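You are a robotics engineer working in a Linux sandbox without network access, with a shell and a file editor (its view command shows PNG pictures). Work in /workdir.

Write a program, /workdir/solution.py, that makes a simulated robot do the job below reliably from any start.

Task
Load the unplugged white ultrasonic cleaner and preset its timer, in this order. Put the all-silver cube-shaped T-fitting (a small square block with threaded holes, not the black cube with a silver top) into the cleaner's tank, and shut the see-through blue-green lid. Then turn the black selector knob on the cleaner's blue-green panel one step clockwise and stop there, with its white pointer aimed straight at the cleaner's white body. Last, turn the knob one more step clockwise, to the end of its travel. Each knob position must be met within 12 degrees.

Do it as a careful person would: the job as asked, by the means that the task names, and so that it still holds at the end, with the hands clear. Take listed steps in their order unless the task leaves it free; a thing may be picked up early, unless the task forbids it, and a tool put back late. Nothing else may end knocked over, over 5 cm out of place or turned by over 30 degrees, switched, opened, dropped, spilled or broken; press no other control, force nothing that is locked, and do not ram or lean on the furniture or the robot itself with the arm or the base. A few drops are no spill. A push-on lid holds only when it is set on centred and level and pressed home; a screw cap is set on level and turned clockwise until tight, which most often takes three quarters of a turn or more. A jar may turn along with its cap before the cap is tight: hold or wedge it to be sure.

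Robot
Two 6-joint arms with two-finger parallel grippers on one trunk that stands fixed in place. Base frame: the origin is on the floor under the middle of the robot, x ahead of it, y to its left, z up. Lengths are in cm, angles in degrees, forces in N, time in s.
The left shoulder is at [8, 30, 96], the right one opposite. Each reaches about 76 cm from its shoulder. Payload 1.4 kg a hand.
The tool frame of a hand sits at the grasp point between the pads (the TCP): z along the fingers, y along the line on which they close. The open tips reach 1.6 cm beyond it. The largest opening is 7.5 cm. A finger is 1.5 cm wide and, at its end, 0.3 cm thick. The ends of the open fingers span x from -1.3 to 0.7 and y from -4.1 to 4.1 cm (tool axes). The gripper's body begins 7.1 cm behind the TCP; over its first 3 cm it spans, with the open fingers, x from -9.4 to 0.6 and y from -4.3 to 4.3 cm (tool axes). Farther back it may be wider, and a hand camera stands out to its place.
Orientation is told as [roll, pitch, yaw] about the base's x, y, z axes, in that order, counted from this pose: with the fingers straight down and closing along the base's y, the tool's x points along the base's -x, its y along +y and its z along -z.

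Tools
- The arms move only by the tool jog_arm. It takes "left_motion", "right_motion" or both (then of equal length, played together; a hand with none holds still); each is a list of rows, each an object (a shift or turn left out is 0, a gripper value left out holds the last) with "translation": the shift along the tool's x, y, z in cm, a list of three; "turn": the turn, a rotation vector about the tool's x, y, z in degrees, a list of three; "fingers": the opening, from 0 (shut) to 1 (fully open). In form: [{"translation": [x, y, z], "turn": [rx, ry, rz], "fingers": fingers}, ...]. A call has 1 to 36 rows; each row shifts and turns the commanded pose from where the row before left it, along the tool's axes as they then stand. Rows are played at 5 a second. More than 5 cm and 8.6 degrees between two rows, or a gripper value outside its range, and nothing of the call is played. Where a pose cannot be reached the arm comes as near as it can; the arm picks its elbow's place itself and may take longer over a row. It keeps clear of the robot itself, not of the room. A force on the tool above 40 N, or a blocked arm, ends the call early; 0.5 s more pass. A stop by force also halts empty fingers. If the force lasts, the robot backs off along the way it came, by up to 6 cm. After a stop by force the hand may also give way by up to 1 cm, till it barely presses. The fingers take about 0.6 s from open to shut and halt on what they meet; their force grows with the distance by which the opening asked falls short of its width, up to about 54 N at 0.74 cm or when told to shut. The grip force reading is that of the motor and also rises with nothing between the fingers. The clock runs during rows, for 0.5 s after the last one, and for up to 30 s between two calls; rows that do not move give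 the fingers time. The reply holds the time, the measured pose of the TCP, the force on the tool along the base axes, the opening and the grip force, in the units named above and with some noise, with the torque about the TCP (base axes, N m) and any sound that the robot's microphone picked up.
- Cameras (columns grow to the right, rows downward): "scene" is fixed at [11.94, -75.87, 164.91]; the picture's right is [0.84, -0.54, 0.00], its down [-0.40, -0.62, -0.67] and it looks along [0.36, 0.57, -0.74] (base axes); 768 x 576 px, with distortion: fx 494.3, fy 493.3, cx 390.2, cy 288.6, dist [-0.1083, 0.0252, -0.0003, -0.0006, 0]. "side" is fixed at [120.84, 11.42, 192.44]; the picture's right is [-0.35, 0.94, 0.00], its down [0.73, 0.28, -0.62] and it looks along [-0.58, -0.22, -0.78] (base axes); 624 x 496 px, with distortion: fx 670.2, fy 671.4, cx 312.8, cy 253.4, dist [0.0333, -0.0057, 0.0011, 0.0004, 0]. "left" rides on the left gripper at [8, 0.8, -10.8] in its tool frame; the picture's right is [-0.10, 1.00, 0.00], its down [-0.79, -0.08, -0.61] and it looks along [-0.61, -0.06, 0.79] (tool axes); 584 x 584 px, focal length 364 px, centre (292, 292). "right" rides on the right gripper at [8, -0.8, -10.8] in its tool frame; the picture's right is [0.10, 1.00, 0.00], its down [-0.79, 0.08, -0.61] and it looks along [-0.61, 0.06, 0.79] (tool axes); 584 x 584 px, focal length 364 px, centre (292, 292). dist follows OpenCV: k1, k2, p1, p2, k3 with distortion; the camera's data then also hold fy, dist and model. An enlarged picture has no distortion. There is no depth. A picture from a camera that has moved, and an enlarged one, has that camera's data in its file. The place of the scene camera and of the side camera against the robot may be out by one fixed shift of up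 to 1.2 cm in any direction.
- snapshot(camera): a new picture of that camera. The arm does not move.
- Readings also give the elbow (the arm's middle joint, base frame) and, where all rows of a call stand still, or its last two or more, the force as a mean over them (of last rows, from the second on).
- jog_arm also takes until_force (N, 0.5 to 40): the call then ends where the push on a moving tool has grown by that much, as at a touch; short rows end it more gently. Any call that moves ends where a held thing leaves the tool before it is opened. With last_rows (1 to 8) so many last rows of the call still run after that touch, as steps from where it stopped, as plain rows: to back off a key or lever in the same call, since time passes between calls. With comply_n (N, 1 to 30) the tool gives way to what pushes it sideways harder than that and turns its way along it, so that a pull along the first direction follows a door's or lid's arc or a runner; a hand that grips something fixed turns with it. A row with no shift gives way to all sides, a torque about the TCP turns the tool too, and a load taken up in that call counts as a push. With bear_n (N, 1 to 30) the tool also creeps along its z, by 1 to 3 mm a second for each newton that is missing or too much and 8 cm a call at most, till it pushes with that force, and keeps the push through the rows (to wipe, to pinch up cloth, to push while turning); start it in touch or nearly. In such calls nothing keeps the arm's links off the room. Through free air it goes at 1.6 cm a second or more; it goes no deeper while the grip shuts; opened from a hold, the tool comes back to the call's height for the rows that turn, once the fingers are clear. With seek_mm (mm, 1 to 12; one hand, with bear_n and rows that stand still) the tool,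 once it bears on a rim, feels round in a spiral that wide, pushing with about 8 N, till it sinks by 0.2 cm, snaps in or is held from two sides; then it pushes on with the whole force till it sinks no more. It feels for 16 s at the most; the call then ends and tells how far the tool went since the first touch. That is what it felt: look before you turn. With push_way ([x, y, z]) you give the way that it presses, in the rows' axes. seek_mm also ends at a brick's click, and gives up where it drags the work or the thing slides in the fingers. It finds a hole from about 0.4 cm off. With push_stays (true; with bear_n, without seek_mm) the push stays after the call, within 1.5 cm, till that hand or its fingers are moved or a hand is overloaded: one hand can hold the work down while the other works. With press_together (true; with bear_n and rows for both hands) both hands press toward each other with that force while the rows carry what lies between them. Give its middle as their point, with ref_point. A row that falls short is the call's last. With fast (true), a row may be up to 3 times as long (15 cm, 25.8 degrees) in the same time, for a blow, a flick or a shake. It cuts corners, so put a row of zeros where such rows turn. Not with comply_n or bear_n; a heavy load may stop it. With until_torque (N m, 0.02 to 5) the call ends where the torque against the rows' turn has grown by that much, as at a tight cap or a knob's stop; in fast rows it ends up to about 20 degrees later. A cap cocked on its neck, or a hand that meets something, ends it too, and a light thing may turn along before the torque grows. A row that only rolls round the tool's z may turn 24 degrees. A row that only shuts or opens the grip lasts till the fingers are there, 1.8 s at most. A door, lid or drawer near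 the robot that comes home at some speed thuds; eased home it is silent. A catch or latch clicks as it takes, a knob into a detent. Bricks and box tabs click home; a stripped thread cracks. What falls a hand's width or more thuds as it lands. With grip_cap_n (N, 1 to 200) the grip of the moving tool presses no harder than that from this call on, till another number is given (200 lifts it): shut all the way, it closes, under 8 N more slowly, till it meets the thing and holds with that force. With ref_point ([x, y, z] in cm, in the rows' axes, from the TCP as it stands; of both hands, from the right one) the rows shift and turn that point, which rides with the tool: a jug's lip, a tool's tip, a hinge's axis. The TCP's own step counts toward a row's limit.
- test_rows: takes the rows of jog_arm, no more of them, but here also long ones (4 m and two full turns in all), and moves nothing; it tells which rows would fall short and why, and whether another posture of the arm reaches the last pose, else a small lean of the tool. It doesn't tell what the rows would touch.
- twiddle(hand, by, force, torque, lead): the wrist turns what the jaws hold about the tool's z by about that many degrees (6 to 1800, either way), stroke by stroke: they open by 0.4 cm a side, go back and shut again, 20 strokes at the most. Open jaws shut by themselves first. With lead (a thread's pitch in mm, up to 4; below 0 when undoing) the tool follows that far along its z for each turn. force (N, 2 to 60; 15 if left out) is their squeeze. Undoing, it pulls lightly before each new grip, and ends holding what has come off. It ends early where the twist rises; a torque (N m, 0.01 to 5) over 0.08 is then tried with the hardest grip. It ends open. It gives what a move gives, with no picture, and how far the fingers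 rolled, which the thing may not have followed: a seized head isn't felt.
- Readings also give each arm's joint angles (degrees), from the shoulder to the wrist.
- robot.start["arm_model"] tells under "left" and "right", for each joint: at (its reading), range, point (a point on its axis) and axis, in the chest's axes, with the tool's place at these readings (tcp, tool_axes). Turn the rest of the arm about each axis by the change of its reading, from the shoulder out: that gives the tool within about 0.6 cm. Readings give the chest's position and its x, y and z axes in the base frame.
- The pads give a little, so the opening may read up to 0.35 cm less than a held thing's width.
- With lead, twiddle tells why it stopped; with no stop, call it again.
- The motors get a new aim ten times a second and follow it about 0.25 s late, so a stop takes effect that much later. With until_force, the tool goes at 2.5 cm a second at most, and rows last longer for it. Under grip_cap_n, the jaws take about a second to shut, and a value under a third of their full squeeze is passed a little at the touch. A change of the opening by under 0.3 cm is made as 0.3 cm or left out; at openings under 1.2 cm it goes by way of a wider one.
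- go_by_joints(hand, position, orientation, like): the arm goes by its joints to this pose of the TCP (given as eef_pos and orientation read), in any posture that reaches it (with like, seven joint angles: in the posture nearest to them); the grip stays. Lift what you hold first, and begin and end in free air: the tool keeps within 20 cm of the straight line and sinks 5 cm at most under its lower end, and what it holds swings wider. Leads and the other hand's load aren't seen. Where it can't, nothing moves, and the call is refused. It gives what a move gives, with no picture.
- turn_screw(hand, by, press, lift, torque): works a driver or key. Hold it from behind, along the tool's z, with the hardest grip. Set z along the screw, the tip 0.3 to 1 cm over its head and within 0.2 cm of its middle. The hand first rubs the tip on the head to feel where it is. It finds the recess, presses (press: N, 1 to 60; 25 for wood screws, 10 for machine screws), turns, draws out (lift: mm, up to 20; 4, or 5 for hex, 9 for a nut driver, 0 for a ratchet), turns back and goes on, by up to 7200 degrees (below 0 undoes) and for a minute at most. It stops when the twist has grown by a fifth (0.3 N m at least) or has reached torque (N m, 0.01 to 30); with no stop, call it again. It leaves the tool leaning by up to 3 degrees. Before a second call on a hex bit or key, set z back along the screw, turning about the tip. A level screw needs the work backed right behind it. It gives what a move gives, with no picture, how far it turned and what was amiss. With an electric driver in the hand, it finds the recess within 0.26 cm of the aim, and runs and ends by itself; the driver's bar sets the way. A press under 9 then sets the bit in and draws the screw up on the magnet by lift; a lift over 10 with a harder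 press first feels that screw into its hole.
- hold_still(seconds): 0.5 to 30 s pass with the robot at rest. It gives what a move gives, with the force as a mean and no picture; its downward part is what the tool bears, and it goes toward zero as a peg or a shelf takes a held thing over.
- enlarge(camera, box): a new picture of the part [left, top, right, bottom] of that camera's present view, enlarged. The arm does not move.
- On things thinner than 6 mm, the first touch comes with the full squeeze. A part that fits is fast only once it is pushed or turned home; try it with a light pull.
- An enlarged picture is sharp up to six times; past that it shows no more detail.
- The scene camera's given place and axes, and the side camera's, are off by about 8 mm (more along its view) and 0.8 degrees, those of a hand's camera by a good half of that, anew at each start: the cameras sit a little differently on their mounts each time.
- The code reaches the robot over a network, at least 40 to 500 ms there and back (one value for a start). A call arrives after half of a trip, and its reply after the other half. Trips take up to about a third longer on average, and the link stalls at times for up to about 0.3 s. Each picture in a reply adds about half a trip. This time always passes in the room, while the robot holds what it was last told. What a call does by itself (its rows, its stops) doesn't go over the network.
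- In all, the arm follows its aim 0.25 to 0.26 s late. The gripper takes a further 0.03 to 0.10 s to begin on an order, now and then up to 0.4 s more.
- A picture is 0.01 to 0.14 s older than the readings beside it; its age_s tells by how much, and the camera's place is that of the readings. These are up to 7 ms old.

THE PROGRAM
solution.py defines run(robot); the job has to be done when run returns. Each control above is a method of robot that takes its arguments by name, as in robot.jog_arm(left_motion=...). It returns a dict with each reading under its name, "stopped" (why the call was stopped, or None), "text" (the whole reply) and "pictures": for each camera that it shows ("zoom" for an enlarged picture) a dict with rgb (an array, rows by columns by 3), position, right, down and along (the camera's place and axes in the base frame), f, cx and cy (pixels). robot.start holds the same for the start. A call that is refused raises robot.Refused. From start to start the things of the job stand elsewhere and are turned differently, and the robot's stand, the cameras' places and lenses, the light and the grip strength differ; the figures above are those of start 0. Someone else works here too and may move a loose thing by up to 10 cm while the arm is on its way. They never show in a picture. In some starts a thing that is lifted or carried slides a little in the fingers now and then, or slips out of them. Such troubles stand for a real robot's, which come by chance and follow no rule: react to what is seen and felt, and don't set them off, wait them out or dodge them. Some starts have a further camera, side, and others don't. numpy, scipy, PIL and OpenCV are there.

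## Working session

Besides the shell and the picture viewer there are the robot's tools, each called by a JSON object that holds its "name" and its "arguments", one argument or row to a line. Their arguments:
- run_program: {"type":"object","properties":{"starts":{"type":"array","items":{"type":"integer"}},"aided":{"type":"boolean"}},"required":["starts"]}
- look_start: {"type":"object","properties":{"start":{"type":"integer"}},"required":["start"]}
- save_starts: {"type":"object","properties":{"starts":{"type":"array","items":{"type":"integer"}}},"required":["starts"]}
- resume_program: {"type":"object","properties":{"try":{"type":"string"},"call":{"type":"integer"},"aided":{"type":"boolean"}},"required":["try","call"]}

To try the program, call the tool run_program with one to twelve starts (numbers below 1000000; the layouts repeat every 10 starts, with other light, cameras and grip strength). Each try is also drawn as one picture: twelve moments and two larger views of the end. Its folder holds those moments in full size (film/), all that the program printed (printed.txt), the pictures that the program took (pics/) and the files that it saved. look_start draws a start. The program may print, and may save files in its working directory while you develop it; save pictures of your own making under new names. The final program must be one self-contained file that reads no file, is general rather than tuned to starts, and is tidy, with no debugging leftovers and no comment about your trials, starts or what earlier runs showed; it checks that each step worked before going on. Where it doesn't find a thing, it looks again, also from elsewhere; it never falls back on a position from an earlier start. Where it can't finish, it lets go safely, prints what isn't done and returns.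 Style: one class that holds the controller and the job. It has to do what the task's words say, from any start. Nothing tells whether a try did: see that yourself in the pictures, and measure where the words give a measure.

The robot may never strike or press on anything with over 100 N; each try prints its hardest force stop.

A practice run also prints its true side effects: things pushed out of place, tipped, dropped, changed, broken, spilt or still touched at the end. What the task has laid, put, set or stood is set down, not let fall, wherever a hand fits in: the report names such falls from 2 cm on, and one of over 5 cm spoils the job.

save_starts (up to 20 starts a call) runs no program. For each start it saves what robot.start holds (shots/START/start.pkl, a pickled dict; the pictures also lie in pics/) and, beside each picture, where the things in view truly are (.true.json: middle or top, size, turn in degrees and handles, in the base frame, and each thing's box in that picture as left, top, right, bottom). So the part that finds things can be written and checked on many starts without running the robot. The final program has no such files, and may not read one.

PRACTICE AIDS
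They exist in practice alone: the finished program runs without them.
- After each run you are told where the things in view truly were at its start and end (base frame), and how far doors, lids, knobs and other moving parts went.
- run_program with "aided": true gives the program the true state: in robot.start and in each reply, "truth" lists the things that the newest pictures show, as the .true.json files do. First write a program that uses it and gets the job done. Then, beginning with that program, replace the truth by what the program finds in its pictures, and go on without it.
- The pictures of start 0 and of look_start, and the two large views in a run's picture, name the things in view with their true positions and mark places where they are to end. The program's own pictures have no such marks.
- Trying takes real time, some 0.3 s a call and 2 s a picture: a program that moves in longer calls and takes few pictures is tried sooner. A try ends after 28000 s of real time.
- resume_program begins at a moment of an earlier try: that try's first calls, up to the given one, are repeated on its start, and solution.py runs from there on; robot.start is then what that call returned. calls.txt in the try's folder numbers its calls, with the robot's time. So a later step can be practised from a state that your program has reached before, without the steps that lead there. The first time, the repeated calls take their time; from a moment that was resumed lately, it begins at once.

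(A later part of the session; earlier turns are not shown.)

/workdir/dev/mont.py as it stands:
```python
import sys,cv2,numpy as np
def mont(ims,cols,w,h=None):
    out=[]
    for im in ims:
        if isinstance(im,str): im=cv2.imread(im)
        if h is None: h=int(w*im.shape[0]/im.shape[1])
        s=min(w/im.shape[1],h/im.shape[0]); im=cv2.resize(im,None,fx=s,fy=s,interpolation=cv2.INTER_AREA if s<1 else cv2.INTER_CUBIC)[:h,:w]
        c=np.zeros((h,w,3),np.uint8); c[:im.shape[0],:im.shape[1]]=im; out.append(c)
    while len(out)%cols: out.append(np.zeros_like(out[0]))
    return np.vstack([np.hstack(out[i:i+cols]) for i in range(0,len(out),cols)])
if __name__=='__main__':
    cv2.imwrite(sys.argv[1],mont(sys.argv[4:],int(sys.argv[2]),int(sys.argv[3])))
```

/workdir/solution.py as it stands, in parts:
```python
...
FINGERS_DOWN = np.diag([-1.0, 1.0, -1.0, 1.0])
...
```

{"name": "run_program", "arguments": {
  "starts": [2],
  "aided": true
}}

```text
start 2: the program ran to its end; ended at 75 s after 44 calls; force stops 0; side effects: none; picture: runs/005_start2/film.png
truly, at the start (base frame, cm): tee fitting middle [60.7, -34.5, 77.0], turned -127.0 degrees; ultrasonic cleaner middle [48.1, -4.5, 81.4], turned -57.0 degrees; cleaner lid middle [57.3, 1.5, 93.7], turned to 105.0 degrees (shut 0.0, open 105.0); cleaner timer dial middle [40.3, -4.9, 81.9], turned to -50.0 degrees (shut -50.0, open 50.0); zip bag middle [33.8, -48.7, 76.4], turned -135.0 degrees; zip bag middle [35.9, -47.3, 76.5], turned -135.0 degrees; zip bag middle [40.0, -45.9, 76.6], turned -135.0 degrees; zip bag middle [38.7, -47.0, 77.0], turned -139.0 degrees; zip bag middle [37.1, -43.0, 76.6], turned -136.0 degrees; foil pouch middle [45.5, -62.5, 76.9], turned -136.0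 degrees; zip bag middle [41.8, -41.2, 76.4], turned -135.0 degrees; foil pouch middle [49.1, -55.8, 77.0], turned -135.0 degrees; fitting collar middle [47.7, -47.1, 77.6], turned 175.0 degrees; wide compression fitting middle [47.7, -47.1, 77.1], turned 175.0 degrees; foil pouch middle [51.0, -63.1, 77.0], turned -136.0 degrees; fitting collar middle [49.2, -44.9, 77.6], turned 30.0 degrees
truly, at the end (base frame, cm): tee fitting middle [60.7, -34.5, 77.0], turned -127.0 degrees; ultrasonic cleaner middle [48.1, -4.5, 81.4], turned -57.0 degrees; cleaner lid middle [49.9, -3.3, 87.3], turned to -0.0 degrees (shut 0.0, open 105.0); cleaner timer dial middle [40.3, -4.9, 81.9], turned to -50.0 degrees (shut -50.0, open 50.0); cleaner start button middle [43.4, -9.8, 81.1], slid to -0.0 (shut 0.0, open 0.2); ultrasonic cleaner cord middle [64.2, 14.1, 77.0]; elbow fitting swivel middle [63.1, -16.9, 76.9], turned to -0.0 degrees (shut 0.0, open 360.0); elbow fitting swivel middle [64.5, -15.6, 76.9], turned to -0.0 degrees (shut 0.0, open 360.0); elbow fitting swivel middle [61.8, -18.5, 76.9], turned to -0.0 degrees (shut 0.0, open 360.0); poly bag middle [67.3, -13.2, 77.0], turned -135.0 degrees; poly bag middle [71.6, -10.5, 76.9], turned -135.0 degrees; elbow fitting middle [65.5, -16.7, 76.9], turned -135.0 degrees; elbow fitting middle [64.0, -18.1, 76.9], turned -135.0 degrees; extender fitting middle [57.2, -22.5, 77.0], turned -133.0 degrees; elbow fitting middle [62.8, -19.7, 76.9], turned -133.0 degrees; extender fitting middle [55.9, -23.6, 77.0], turned -108.0 degrees
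truly, parts that move: cleaner lid turns from 0 (shut) to 105 (open) degrees: 105 at the start, -0 to 105 on the way, -0 at the end; cleaner timer dial turns from -50 (shut) to 50 (open) degrees: -50 at the start, -50 to -50 on the way, -50 at the end; cleaner start button slides from 0 (shut) to 2 (open) mm: -0 at the start, -0 to -0 on the way, -0 at the end; elbow fitting swivel turns from 0 (shut) to 360 (open) degrees: -0 at the start, -0 to -0 on the way, -0 at the end; elbow fitting swivel turns from 0 (shut) to 360 (open) degrees: -0 at the start, -0 to -0 on the way, -0 at the end; elbow fitting swivel turns from 0 (shut) to 360 (open) degrees: -0 at the start, -0 to -0 on the way, -0 at the end; angled fitting swivel turns from 0 (shut) to 360 (open) degrees: 0 at the start, 0 to 0 on the way, 0 at the end; angled fitting swivel turns from 0 (shut) to 360 (open) degrees: 0 at the start, 0 to 0 on the way, 0 at the end
```

```bash
cd /workdir; cut -c1-220 runs/005_start2/log.txt | grep -v "^#.*\(snapshot\|enlarge\)"
```

```text
   TRUTH tee fitting [[60.7, -34.5, 77.0], -127.0, 0, None]
   TRUTH ultrasonic cleaner [[48.1, -4.5, 81.4], -57.0, 0, None]
   TRUTH cleaner lid [[57.3, 1.5, 93.7], None, None, 105.0]
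   TRUTH cleaner timer dial [[40.3, -4.9, 81.9], None, None, -50.0]
   mount left [  8.16   0.61 -11.2  -28.25 -31.74  92.14] 0.91
#2 jog_arm {'left_motion': 11} 4.5 [35.1, 37.89, 108.03] F [2.5, -0.7, 0.9] M [-0.02, -0.01, 0.09] gap 7.5 0.0 None []
   mount left [  8.18   0.59 -11.2  -28.31 -31.71  92.06] 0.93
   mount right [  7.89  -0.96 -10.03 -30.8  -27.51  81.06] 0.89
#5 jog_arm {'right_motion': 13} 10.9 [34.78, -38.03, 108.07] F [0.6, -2.0, 3.1] M [0.02, 0.08, 0.01] gap 7.5 0.0 None []
   mount right [  7.89  -0.95 -10.04 -30.57 -27.48  81.01] 0.93
   spot scene [np.float64(0.91), np.float64(0.66), np.float64(0.49), np.float64(0.46), np.float64(0.91)]
   keep 0 cleaner scene {'lid': 105.0, 'share': 0.84}
   learn [-0.22  0.06 -1.54 -0.27  0.46  0.29] 1.1
   [  0.     0.     0.     0.     0.     0.     0.     0.     0.     0.     0.     0.     0.01  -0.22  -0.66   0.39  -0.18   0.13   0.     0.     0.     0.     0.     0.    48.64  -4.34  75.88 -58.41   0.     0.  ]
   keep 1 cleaner scene {'lid': 105.0, 'share': 0.83}
   learn [ 0.15  0.   -0.24 -0.06  0.07 -0.02] 0.11
   keep 2 cleaner side {'lid': 105.0, 'share': 0.58}
   learn [-1.25  1.28 -0.37 -2.95  0.74  2.  ] 23.22
   travel right -9.86 [[-15.8  -34.8  124.    31.1    0.5    0.6 ] [ 25.63  33.68  51.88  77.16   4.98 -41.45] [ 25.63  33.68  51.88  77.16   4.98 -41.45]]
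#11 jog_arm {'right_motion': 13} 21.6 [44.39, -6.7, 102.32] F [-7.1, -4.6, -5.6] M [-0.03, -0.07, -0.06] gap 7.5 0.0 None []
   TRUTH cleaner start button [[43.4, -9.8, 81.1], None, None, -0.0]
   keep 3 cleaner right {'lid': 105.0, 'share': 0.85}
   learn [-0.28 -0.16  0.09  0.5   1.01 -2.46] 1.73
   travel right -9.78 [[ 25.87  33.26  52.55  76.43   4.45 -39.19] [ 36.76  24.34  54.11  76.26  -4.94  41.59] [ 36.76  32.34  54.11  76.26  -4.94  41.59]]
#13 jog_arm {'right_motion': 15} 26.6 [43.82, -6.87, 102.22] F [-2.5, -0.7, -0.9] M [-0.05, -0.02, -0.02] gap 7.5 0.1 None []
   keep 4 cleaner right {'lid': 105.0, 'share': 0.83}
   learn [-0.11 -0.06 -0.07  0.23 -0.01 -0.02] 1.29
   travel right -9.87 [[36.66 32.3  54.06 76.39 -4.54 41.59] [31.04 20.25 60.57 71.18  0.05  0.14] [31.04 28.25 60.57 71.18  0.05  0.14]]
#15 jog_arm {'right_motion': 9} 30.4 [42.61, -7.47, 101.89] F [-2.7, -0.8, -1.8] M [-0.05, 0.01, 0.03] gap 7.5 0.0 None []
   keep 5 cleaner right {'lid': 105.0, 'share': 0.83}
   learn [ 0.16  0.03  0.05  0.17  0.03 -0.35] 2.67
   [  0.     0.     0.     0.     0.     0.     0.14  -0.01   0.11   0.45  -0.38   2.47  -0.62  -0.14  -0.91   0.41  -0.69  -0.45  -0.22   1.67  -0.74   0.94   0.62  -0.12  50.11  -3.28  75.97 -57.62   0.     0.  ]
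   travel right -2.85 [[ 31.44  27.99  60.71  71.45  -0.18   0.27] [ -0.24  58.59  36.94  71.16 -15.07 -47.7 ] [ -0.24  58.59  36.94  71.16 -15.07 -47.7 ]]
#17 jog_arm {'right_motion': 12} 35.0 [58.64, -31.12, 89.28] F [-14.9, 0.1, -2.6] M [0.02, -0.06, 0.08] gap 7.5 0.1 None []
   keep 6 tee right {}
   keep 7 hand scene {'q': [-0.06, 59.19, 35.41, 72.15, -14.88, -47.73]}
   keep 8 hand side {'q': [-0.06, 59.19, 35.41, 72.15, -14.88, -47.73]}
   travel right -2.85 [[ -0.06  59.19  35.41  72.15 -14.88 -47.73] [ -4.58  47.94  57.11  54.95  -0.04  -0.12] [ -4.58  47.94  57.11  54.95  -0.04  -0.12]]
#21 jog_arm {'right_motion': 7} 39.4 [56.9, -34.13, 87.94] F [13.5, -1.2, 1.0] M [-0.02, 0.09, -0.06] gap 7.5 0.1 None []
   keep 9 tee right {}
   keep 10 hand scene {'q': [-4.66, 49.09, 57.51, 54.35, -0.78, -0.53]}
   keep 11 hand side {'q': [-4.66, 49.09, 57.51, 54.35, -0.78, -0.53]}
   travel right -1.71 [[-4.66 49.09 57.51 54.35 -0.78 -0.53] [-9.01 57.71 38.62 70.32 15.03 47.54] [-9.01 57.71 38.62 70.32 15.03 47.54]]
#25 jog_arm {'right_motion': 7} 43.8 [57.95, -36.89, 90.16] F [-14.2, 2.9, -2.5] M [-0.07, -0.05, -0.07] gap 7.5 0.1 None []
   keep 12 tee right {}
   keep 13 hand scene {'q': [-8.86, 57.49, 36.71, 71.45, 14.92, 47.57]}
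   keep 14 hand side {'q': [-8.86, 57.49, 36.71, 71.45, 14.92, 47.57]}
#29 jog_arm {'right_motion': 2} 47.4 [57.88, -36.92, 90.07] F [-4.9, 1.5, -1.2] M [-0.03, -0.01, -0.04] gap 0.0 44.1 None []
   lid 0.01 [ 75.  50. -30.]
   travel right -0.48 [[-9.06 57.59 36.71 71.55 15.12 47.87] [35.46 28.47 46.06 34.46 13.87 46.53] [35.46 44.47 46.06 34.46 13.87 46.53]]
#30 jog_arm {'right_motion': 25} 53.5 [57.03, 7.33, 104.93] F [4.8, 3.7, 4.3] M [-0.13, 0.11, -0.03] gap 0.0 44.2 None []
   TRUTH ultrasonic cleaner cord [[64.2, 14.1, 77.0], None, None, None]
   TRUTH ultrasonic cleaner plug [[77.7, 17.1, 78.1], -135.0, 4, None]
#31 jog_arm {'right_motion': 14} 57.3 [57.66, 8.0, 99.62] F [3.5, 1.5, 5.8] M [-0.11, 0.18, 0.0] gap 0.0 43.9 None []
#33 jog_arm {'right_motion': 8} 60.4 [55.19, 6.4, 100.03] F [5.8, 3.5, 5.6] M [-0.13, 0.17, -0.03] gap 0.0 43.8 None []
   TRUTH cleaner lid [[56.0, 0.6, 94.0], None, None, 91.6]
#35 jog_arm {'right_motion': 6} 63.1 [53.04, 4.99, 99.77] F [4.6, 3.0, 6.1] M [-0.12, 0.07, 0.04] gap 0.0 43.7 None []
   TRUTH cleaner lid [[54.8, -0.1, 93.9], None, None, 80.1]
   TRUTH cleaner lid [[54.8, -0.1, 93.9], None, None, 79.9]
#37 jog_arm {'right_motion': 5} 65.6 [49.46, 2.79, 94.27] F [3.9, 2.7, -0.9] M [-0.01, -0.09, 0.01] gap 0.0 43.7 None ['heard: thud']
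   TRUTH cleaner lid [[49.9, -3.3, 87.3], None, None, -0.0]
#39 jog_arm {'right_motion': 9} 69.0 [49.47, 2.91, 98.69] F [3.3, 3.2, -0.4] M [-0.03, 0.02, -0.02] gap 0.0 44.4 None []
#41 jog_arm {'right_motion': 6} 71.7 [47.42, 1.51, 97.88] F [6.2, 4.1, 0.3] M [-0.03, 0.1, 0.05] gap 0.0 43.4 None []
#43 jog_arm {'right_motion': 6} 74.4 [47.35, 1.38, 102.39] F [-3.7, -2.1, -3.3] M [0.07, -0.08, -0.02] gap 0.0 43.9 None []
```

```bash
cd /workdir; python3 - <<'E'
import sys; sys.path.insert(0,'dev')
from mont import mont
import cv2
cv2.imwrite('dev/m0.png',mont([cv2.imread(f'runs/005_start2/pics/{n:03d}_scene.png')[130:430,180:520] for n in (32,34,36,38,40,42)],3,480))
E
```

```text
[ WARN:0@0.010] global loadsave.cpp:275 findDecoder imread_('runs/005_start2/pics/032_scene.png'): can't open/read file: check file path/integrity
Traceback (most recent call last):
  File "<stdin>", line 4, in <module>
TypeError: 'NoneType' object is not subscriptable
```

View /workdir/dev/m0.png

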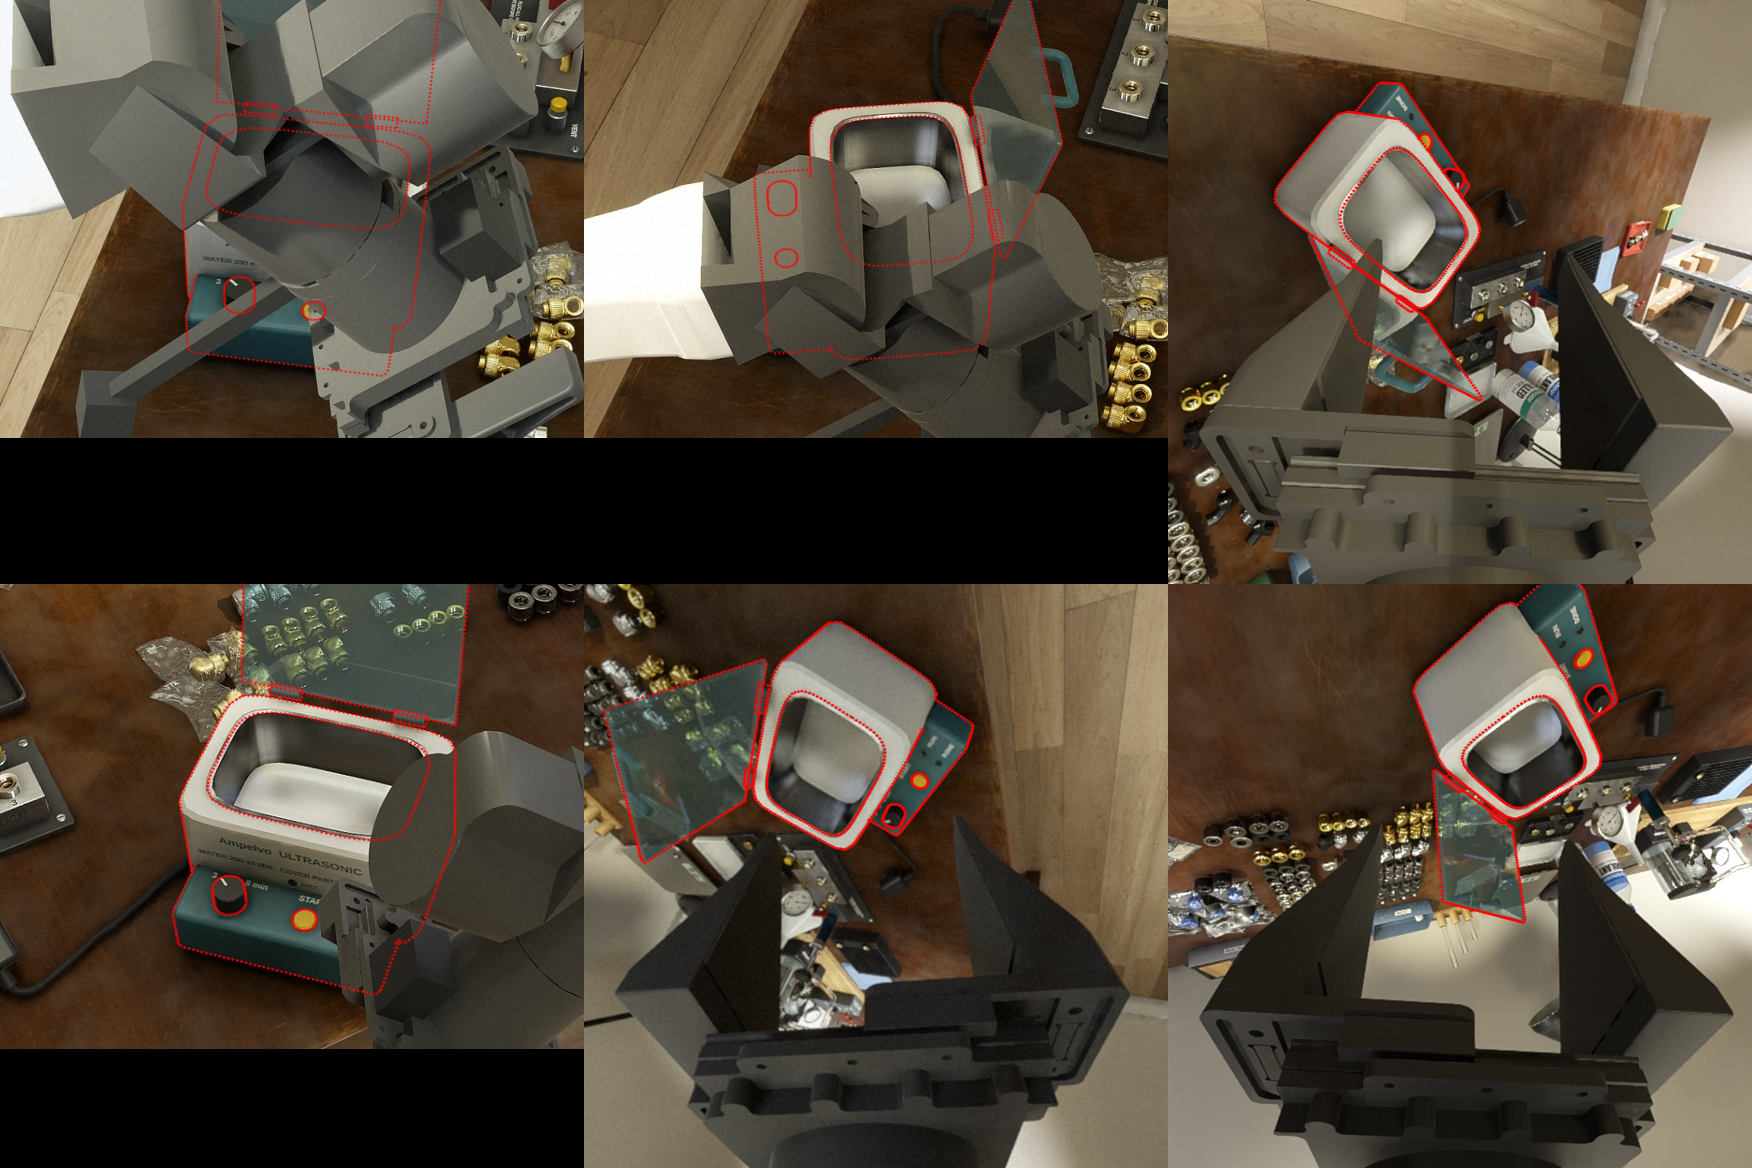

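```bash
cd /workdir; rm dev/m0.png; python3 - <<'E'
import sys,glob; sys.path.insert(0,'dev')
from mont import mont
import cv2
F=sorted(glob.glob('runs/005_start2/pics/*scene.png')); print(F[-7:])
cv2.imwrite('dev/m0.png',mont([cv2.imread(f)[130:430,180:520] for f in F[-6:-2]],4,400))
E
```

```text
['runs/005_start2/pics/039_scene.png', 'runs/005_start2/pics/041_scene.png', 'runs/005_start2/pics/043_scene.png', 'runs/005_start2/pics/045_scene.png', 'runs/005_start2/pics/047_scene.png', 'runs/005_start2/pics/049_scene.png', 'runs/005_start2/pics/051_scene.png']
```

View /workdir/dev/m0.png

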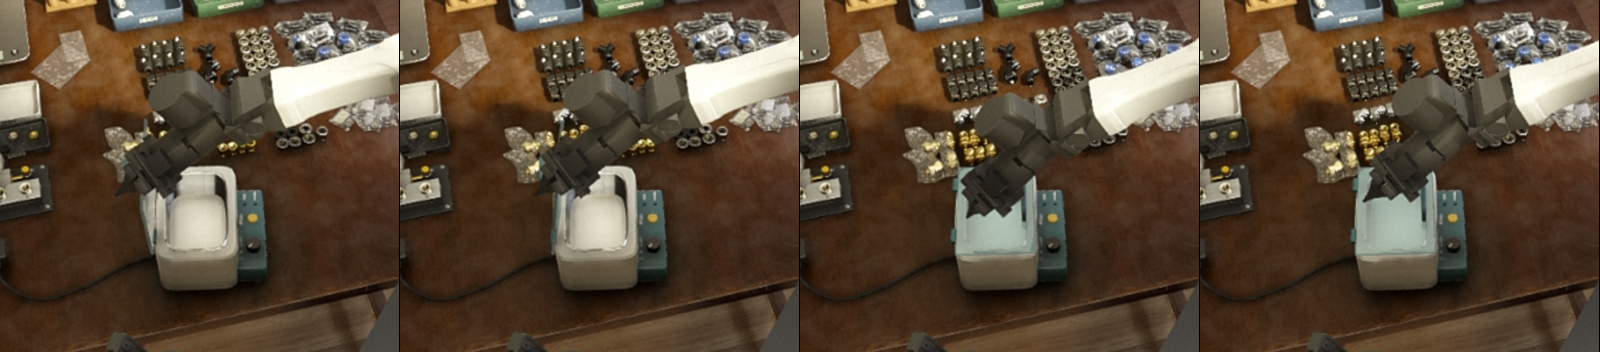

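```bash
cd /workdir; cat > dev/exp2.py <<'E'

def run(robot):
    def show(o): print(o['t'],o['right_eef_pos'],o['right_orientation'],o['right_joint angles'],o['right_wrist_force'],[l for l in o['text'].split('\n') if not l.startswith(('left_', 'right_', 'chest', 't:'))])
    show(robot.start)
    show(robot.hold_still(seconds=1))
    show(robot.jog_arm(right_motion=[{}]))
E
cat src/[a-e]_*.py dev/exp2.py dev/hooks.py > solution.py; tail -12 runs/005_start2/calls.txt; ls runs/005_start2
```

```text
33 60.4 s jog_arm
34 60.8 s snapshot
35 63.1 s jog_arm
36 63.5 s snapshot
37 65.6 s jog_arm
38 66.0 s snapshot
39 69.0 s jog_arm
40 69.4 s snapshot
41 71.7 s jog_arm
42 72.1 s snapshot
43 74.4 s jog_arm
44 74.8 s snapshot
calls.txt
film
film.png
kept.pkl
log.txt
pics
printed.txt
solution.py
```

{"name": "resume_program", "arguments": {
  "try": "005_start2",
  "call": 37
}}

```text
start 2: the program ran to its end; ended at 69 s after 2 calls; force stops 0; side effects: none; picture: runs/006_start2/film.png
truly, at the start (base frame, cm): tee fitting middle [60.7, -34.5, 77.0], turned -127.0 degrees; ultrasonic cleaner middle [48.1, -4.5, 81.4], turned -57.0 degrees; cleaner lid middle [57.3, 1.5, 93.7], turned to 105.0 degrees (shut 0.0, open 105.0); cleaner timer dial middle [40.3, -4.9, 81.9], turned to -50.0 degrees (shut -50.0, open 50.0); zip bag middle [33.8, -48.7, 76.4], turned -135.0 degrees; zip bag middle [35.9, -47.3, 76.5], turned -135.0 degrees; zip bag middle [40.0, -45.9, 76.6], turned -135.0 degrees; zip bag middle [38.7, -47.0, 77.0], turned -139.0 degrees; zip bag middle [37.1, -43.0, 76.6], turned -136.0 degrees; foil pouch middle [45.5, -62.5, 76.9], turned -136.0 degrees; zip bag middle [41.8, -41.2, 76.4], turned -135.0 degrees; foil pouch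 middle [49.1, -55.8, 77.0], turned -135.0 degrees; fitting collar middle [47.7, -47.1, 77.6], turned 175.0 degrees; wide compression fitting middle [47.7, -47.1, 77.1], turned 175.0 degrees; foil pouch middle [51.0, -63.1, 77.0], turned -136.0 degrees; fitting collar middle [49.2, -44.9, 77.6], turned 30.0 degrees
truly, at the end (base frame, cm): tee fitting middle [60.7, -34.5, 77.0], turned -127.0 degrees; ultrasonic cleaner middle [48.1, -4.5, 81.4], turned -57.0 degrees; cleaner lid middle [49.9, -3.3, 87.3], turned to -0.0 degrees (shut 0.0, open 105.0); cleaner timer dial middle [40.3, -4.9, 81.9], turned to -50.0 degrees (shut -50.0, open 50.0); cleaner start button middle [43.4, -9.8, 81.1], slid to -0.0 (shut 0.0, open 0.2); ultrasonic cleaner cord middle [64.2, 14.1, 77.0]; elbow fitting swivel middle [64.5, -15.6, 76.9], turned to -0.0 degrees (shut 0.0, open 360.0); poly bag middle [71.6, -10.5, 76.9], turned -135.0 degrees; elbow fitting swivel middle [63.1, -16.9, 76.9], turned to -0.0 degrees (shut 0.0, open 360.0); poly bag middle [67.3, -13.2, 77.0], turned -135.0 degrees; elbow fitting swivel middle [61.8, -18.5, 76.9], turned to -0.0 degrees (shut 0.0, open 360.0); elbow fitting middle [65.5, -16.7, 76.9], turned -135.0 degrees; elbow fitting middle [64.0, -18.1, 76.9], turned -135.0 degrees; elbow fitting middle [62.8, -19.7, 76.9], turned -133.0 degrees; extender fitting middle [57.2, -22.5, 77.0], turned -133.0 degrees; extender fitting middle [55.9, -23.6, 77.0], turned -108.0 degrees
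truly, parts that move: cleaner lid turns from 0 (shut) to 105 (open) degrees: 105 at the start, -0 to 105 on the way, -0 at the end; cleaner timer dial turns from -50 (shut) to 50 (open) degrees: -50 at the start, -50 to -50 on the way, -50 at the end; cleaner start button slides from 0 (shut) to 2 (open) mm: -0 at the start, -0 to -0 on the way, -0 at the end; elbow fitting swivel turns from 0 (shut) to 360 (open) degrees: -0 at the start, -0 to -0 on the way, -0 at the end; elbow fitting swivel turns from 0 (shut) to 360 (open) degrees: -0 at the start, -0 to -0 on the way, -0 at the end; elbow fitting swivel turns from 0 (shut) to 360 (open) degrees: -0 at the start, -0 to -0 on the way, -0 at the end; angled fitting swivel turns from 0 (shut) to 360 (open) degrees: 0 at the start, 0 to 0 on the way, 0 at the end; angled fitting swivel turns from 0 (shut) to 360 (open) degrees: 0 at the start, 0 to 0 on the way, 0 at the end
65.6 [49.48, 2.78, 94.27] [-29.7, -40.0, 96.2] [35.9, 28.2, 0.0, 89.4, 15.7, 76.2, -43.2] [4.3, 3.1, 0.5] ["right joints allow a turn about the tool's z of: [160.0, -70.0]", 'heard: thud']
67.5 [49.47, 2.79, 94.27] [-29.7, -40.0, 96.2] [35.9, 28.2, 0.0, 89.4, 15.7, 76.2, -43.2] [3.9, 1.9, -0.3] []
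68.7 [49.47, 2.79, 94.27] [-29.7, -40.0, 96.2] [35.9, 28.2, 0.0, 89.4, 15.7, 76.2, -43.2] [4.3, 2.1, -0.2] ["right joints allow a turn about the tool's z of: [160.0, -70.0]"]
```

```bash
cd /workdir; cat > dev/exp2.py <<'E'

def run(robot):
    def show(o): print(o['t'],o['right_eef_pos'],o['right_orientation'],o['right_joint angles'],o['right_wrist_force'],'thud' in o['text'])
    show(robot.start)
    R=Rotation.from_euler('xyz',robot.start['right_orientation'],degrees=True).as_matrix()@FINGERS_DOWN[:3,:3]
    for i in range(4):
        show(robot.jog_arm(right_motion=[{'translation':(np.array([-.84,-.54,0])*.5@R).tolist()}]))
        robot.enlarge(camera='scene',box=[230,220,430,380]); print(robot.T['cleaner lid']['now'])
E
cat src/[a-e]_*.py dev/exp2.py dev/hooks.py > solution.py
```

```text
(no output)
```

{"name": "resume_program", "arguments": {
  "try": "005_start2",
  "call": 35,
  "aided": true
}}

```text
start 2: the program ran to its end; ended at 70 s after 8 calls; force stops 0; side effects: none; picture: runs/007_start2/film.png
truly, at the start (base frame, cm): tee fitting middle [60.7, -34.5, 77.0], turned -127.0 degrees; ultrasonic cleaner middle [48.1, -4.5, 81.4], turned -57.0 degrees; cleaner lid middle [57.3, 1.5, 93.7], turned to 105.0 degrees (shut 0.0, open 105.0); cleaner timer dial middle [40.3, -4.9, 81.9], turned to -50.0 degrees (shut -50.0, open 50.0); zip bag middle [33.8, -48.7, 76.4], turned -135.0 degrees; zip bag middle [35.9, -47.3, 76.5], turned -135.0 degrees; zip bag middle [40.0, -45.9, 76.6], turned -135.0 degrees; zip bag middle [38.7, -47.0, 77.0], turned -139.0 degrees; zip bag middle [37.1, -43.0, 76.6], turned -136.0 degrees; foil pouch middle [45.5, -62.5, 76.9], turned -136.0 degrees; zip bag middle [41.8, -41.2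, 76.4], turned -135.0 degrees; foil pouch middle [49.1, -55.8, 77.0], turned -135.0 degrees; fitting collar middle [47.7, -47.1, 77.6], turned 175.0 degrees; wide compression fitting middle [47.7, -47.1, 77.1], turned 175.0 degrees; foil pouch middle [51.0, -63.1, 77.0], turned -136.0 degrees; fitting collar middle [49.2, -44.9, 77.6], turned 30.0 degrees
truly, at the end (base frame, cm): tee fitting middle [60.7, -34.5, 77.0], turned -127.0 degrees; ultrasonic cleaner middle [48.1, -4.5, 81.4], turned -57.0 degrees; cleaner lid middle [49.9, -3.3, 87.3], turned to -0.0 degrees (shut 0.0, open 105.0); cleaner timer dial middle [40.3, -4.9, 81.9], turned to -50.0 degrees (shut -50.0, open 50.0); cleaner start button middle [43.4, -9.8, 81.1], slid to -0.0 (shut 0.0, open 0.2); ultrasonic cleaner cord middle [64.2, 14.1, 77.0]; elbow fitting swivel middle [64.5, -15.6, 76.9], turned to -0.0 degrees (shut 0.0, open 360.0); poly bag middle [71.6, -10.5, 76.9], turned -135.0 degrees; elbow fitting swivel middle [63.1, -16.9, 76.9], turned to -0.0 degrees (shut 0.0, open 360.0); poly bag middle [67.3, -13.2, 77.0], turned -135.0 degrees; elbow fitting swivel middle [61.8, -18.5, 76.9], turned to -0.0 degrees (shut 0.0, open 360.0); elbow fitting middle [65.5, -16.7, 76.9], turned -135.0 degrees; elbow fitting middle [64.0, -18.1, 76.9], turned -135.0 degrees; elbow fitting middle [62.8, -19.7, 76.9], turned -133.0 degrees; extender fitting middle [57.2, -22.5, 77.0], turned -133.0 degrees; extender fitting middle [55.9, -23.6, 77.0], turned -108.0 degrees
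truly, parts that move: cleaner lid turns from 0 (shut) to 105 (open) degrees: 105 at the start, -0 to 105 on the way, -0 at the end; cleaner timer dial turns from -50 (shut) to 50 (open) degrees: -50 at the start, -50 to -50 on the way, -50 at the end; cleaner start button slides from 0 (shut) to 2 (open) mm: -0 at the start, -0 to -0 on the way, -0 at the end; elbow fitting swivel turns from 0 (shut) to 360 (open) degrees: -0 at the start, -0 to -0 on the way, -0 at the end; elbow fitting swivel turns from 0 (shut) to 360 (open) degrees: -0 at the start, -0 to -0 on the way, -0 at the end; elbow fitting swivel turns from 0 (shut) to 360 (open) degrees: -0 at the start, -0 to -0 on the way, -0 at the end; angled fitting swivel turns from 0 (shut) to 360 (open) degrees: 0 at the start, 0 to 0 on the way, 0 at the end; angled fitting swivel turns from 0 (shut) to 360 (open) degrees: 0 at the start, 0 to 0 on the way, 0 at the end
63.1 [53.04, 4.97, 99.76] [-42.1, -43.5, 104.6] [35.7, 29.8, 0.0, 80.9, 12.9, 76.4, -44.1] [5.0, 3.5, 7.3] False
64.2 [51.48, 3.96, 97.48] [-35.7, -41.9, 100.4] [35.7, 29.1, 0.0, 83.8, 15.6, 76.0, -43.9] [-0.8, -1.1, 2.4] False
-0.0
66.0 [50.57, 3.38, 95.76] [-32.0, -40.7, 97.8] [35.7, 29.1, 0.0, 85.7, 16.7, 76.1, -43.6] [3.7, 1.8, 0.2] False
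-0.0
67.7 [49.99, 3.08, 94.86] [-30.3, -40.1, 96.8] [35.8, 29.0, 0.0, 87.2, 16.7, 76.1, -43.5] [1.7, 1.2, -1.1] False
-0.0
69.5 [49.56, 2.75, 95.09] [-30.4, -40.1, 96.8] [35.8, 27.6, 0.0, 88.7, 16.5, 76.1, -43.5] [7.5, 3.9, 0.2] False
-0.0
```

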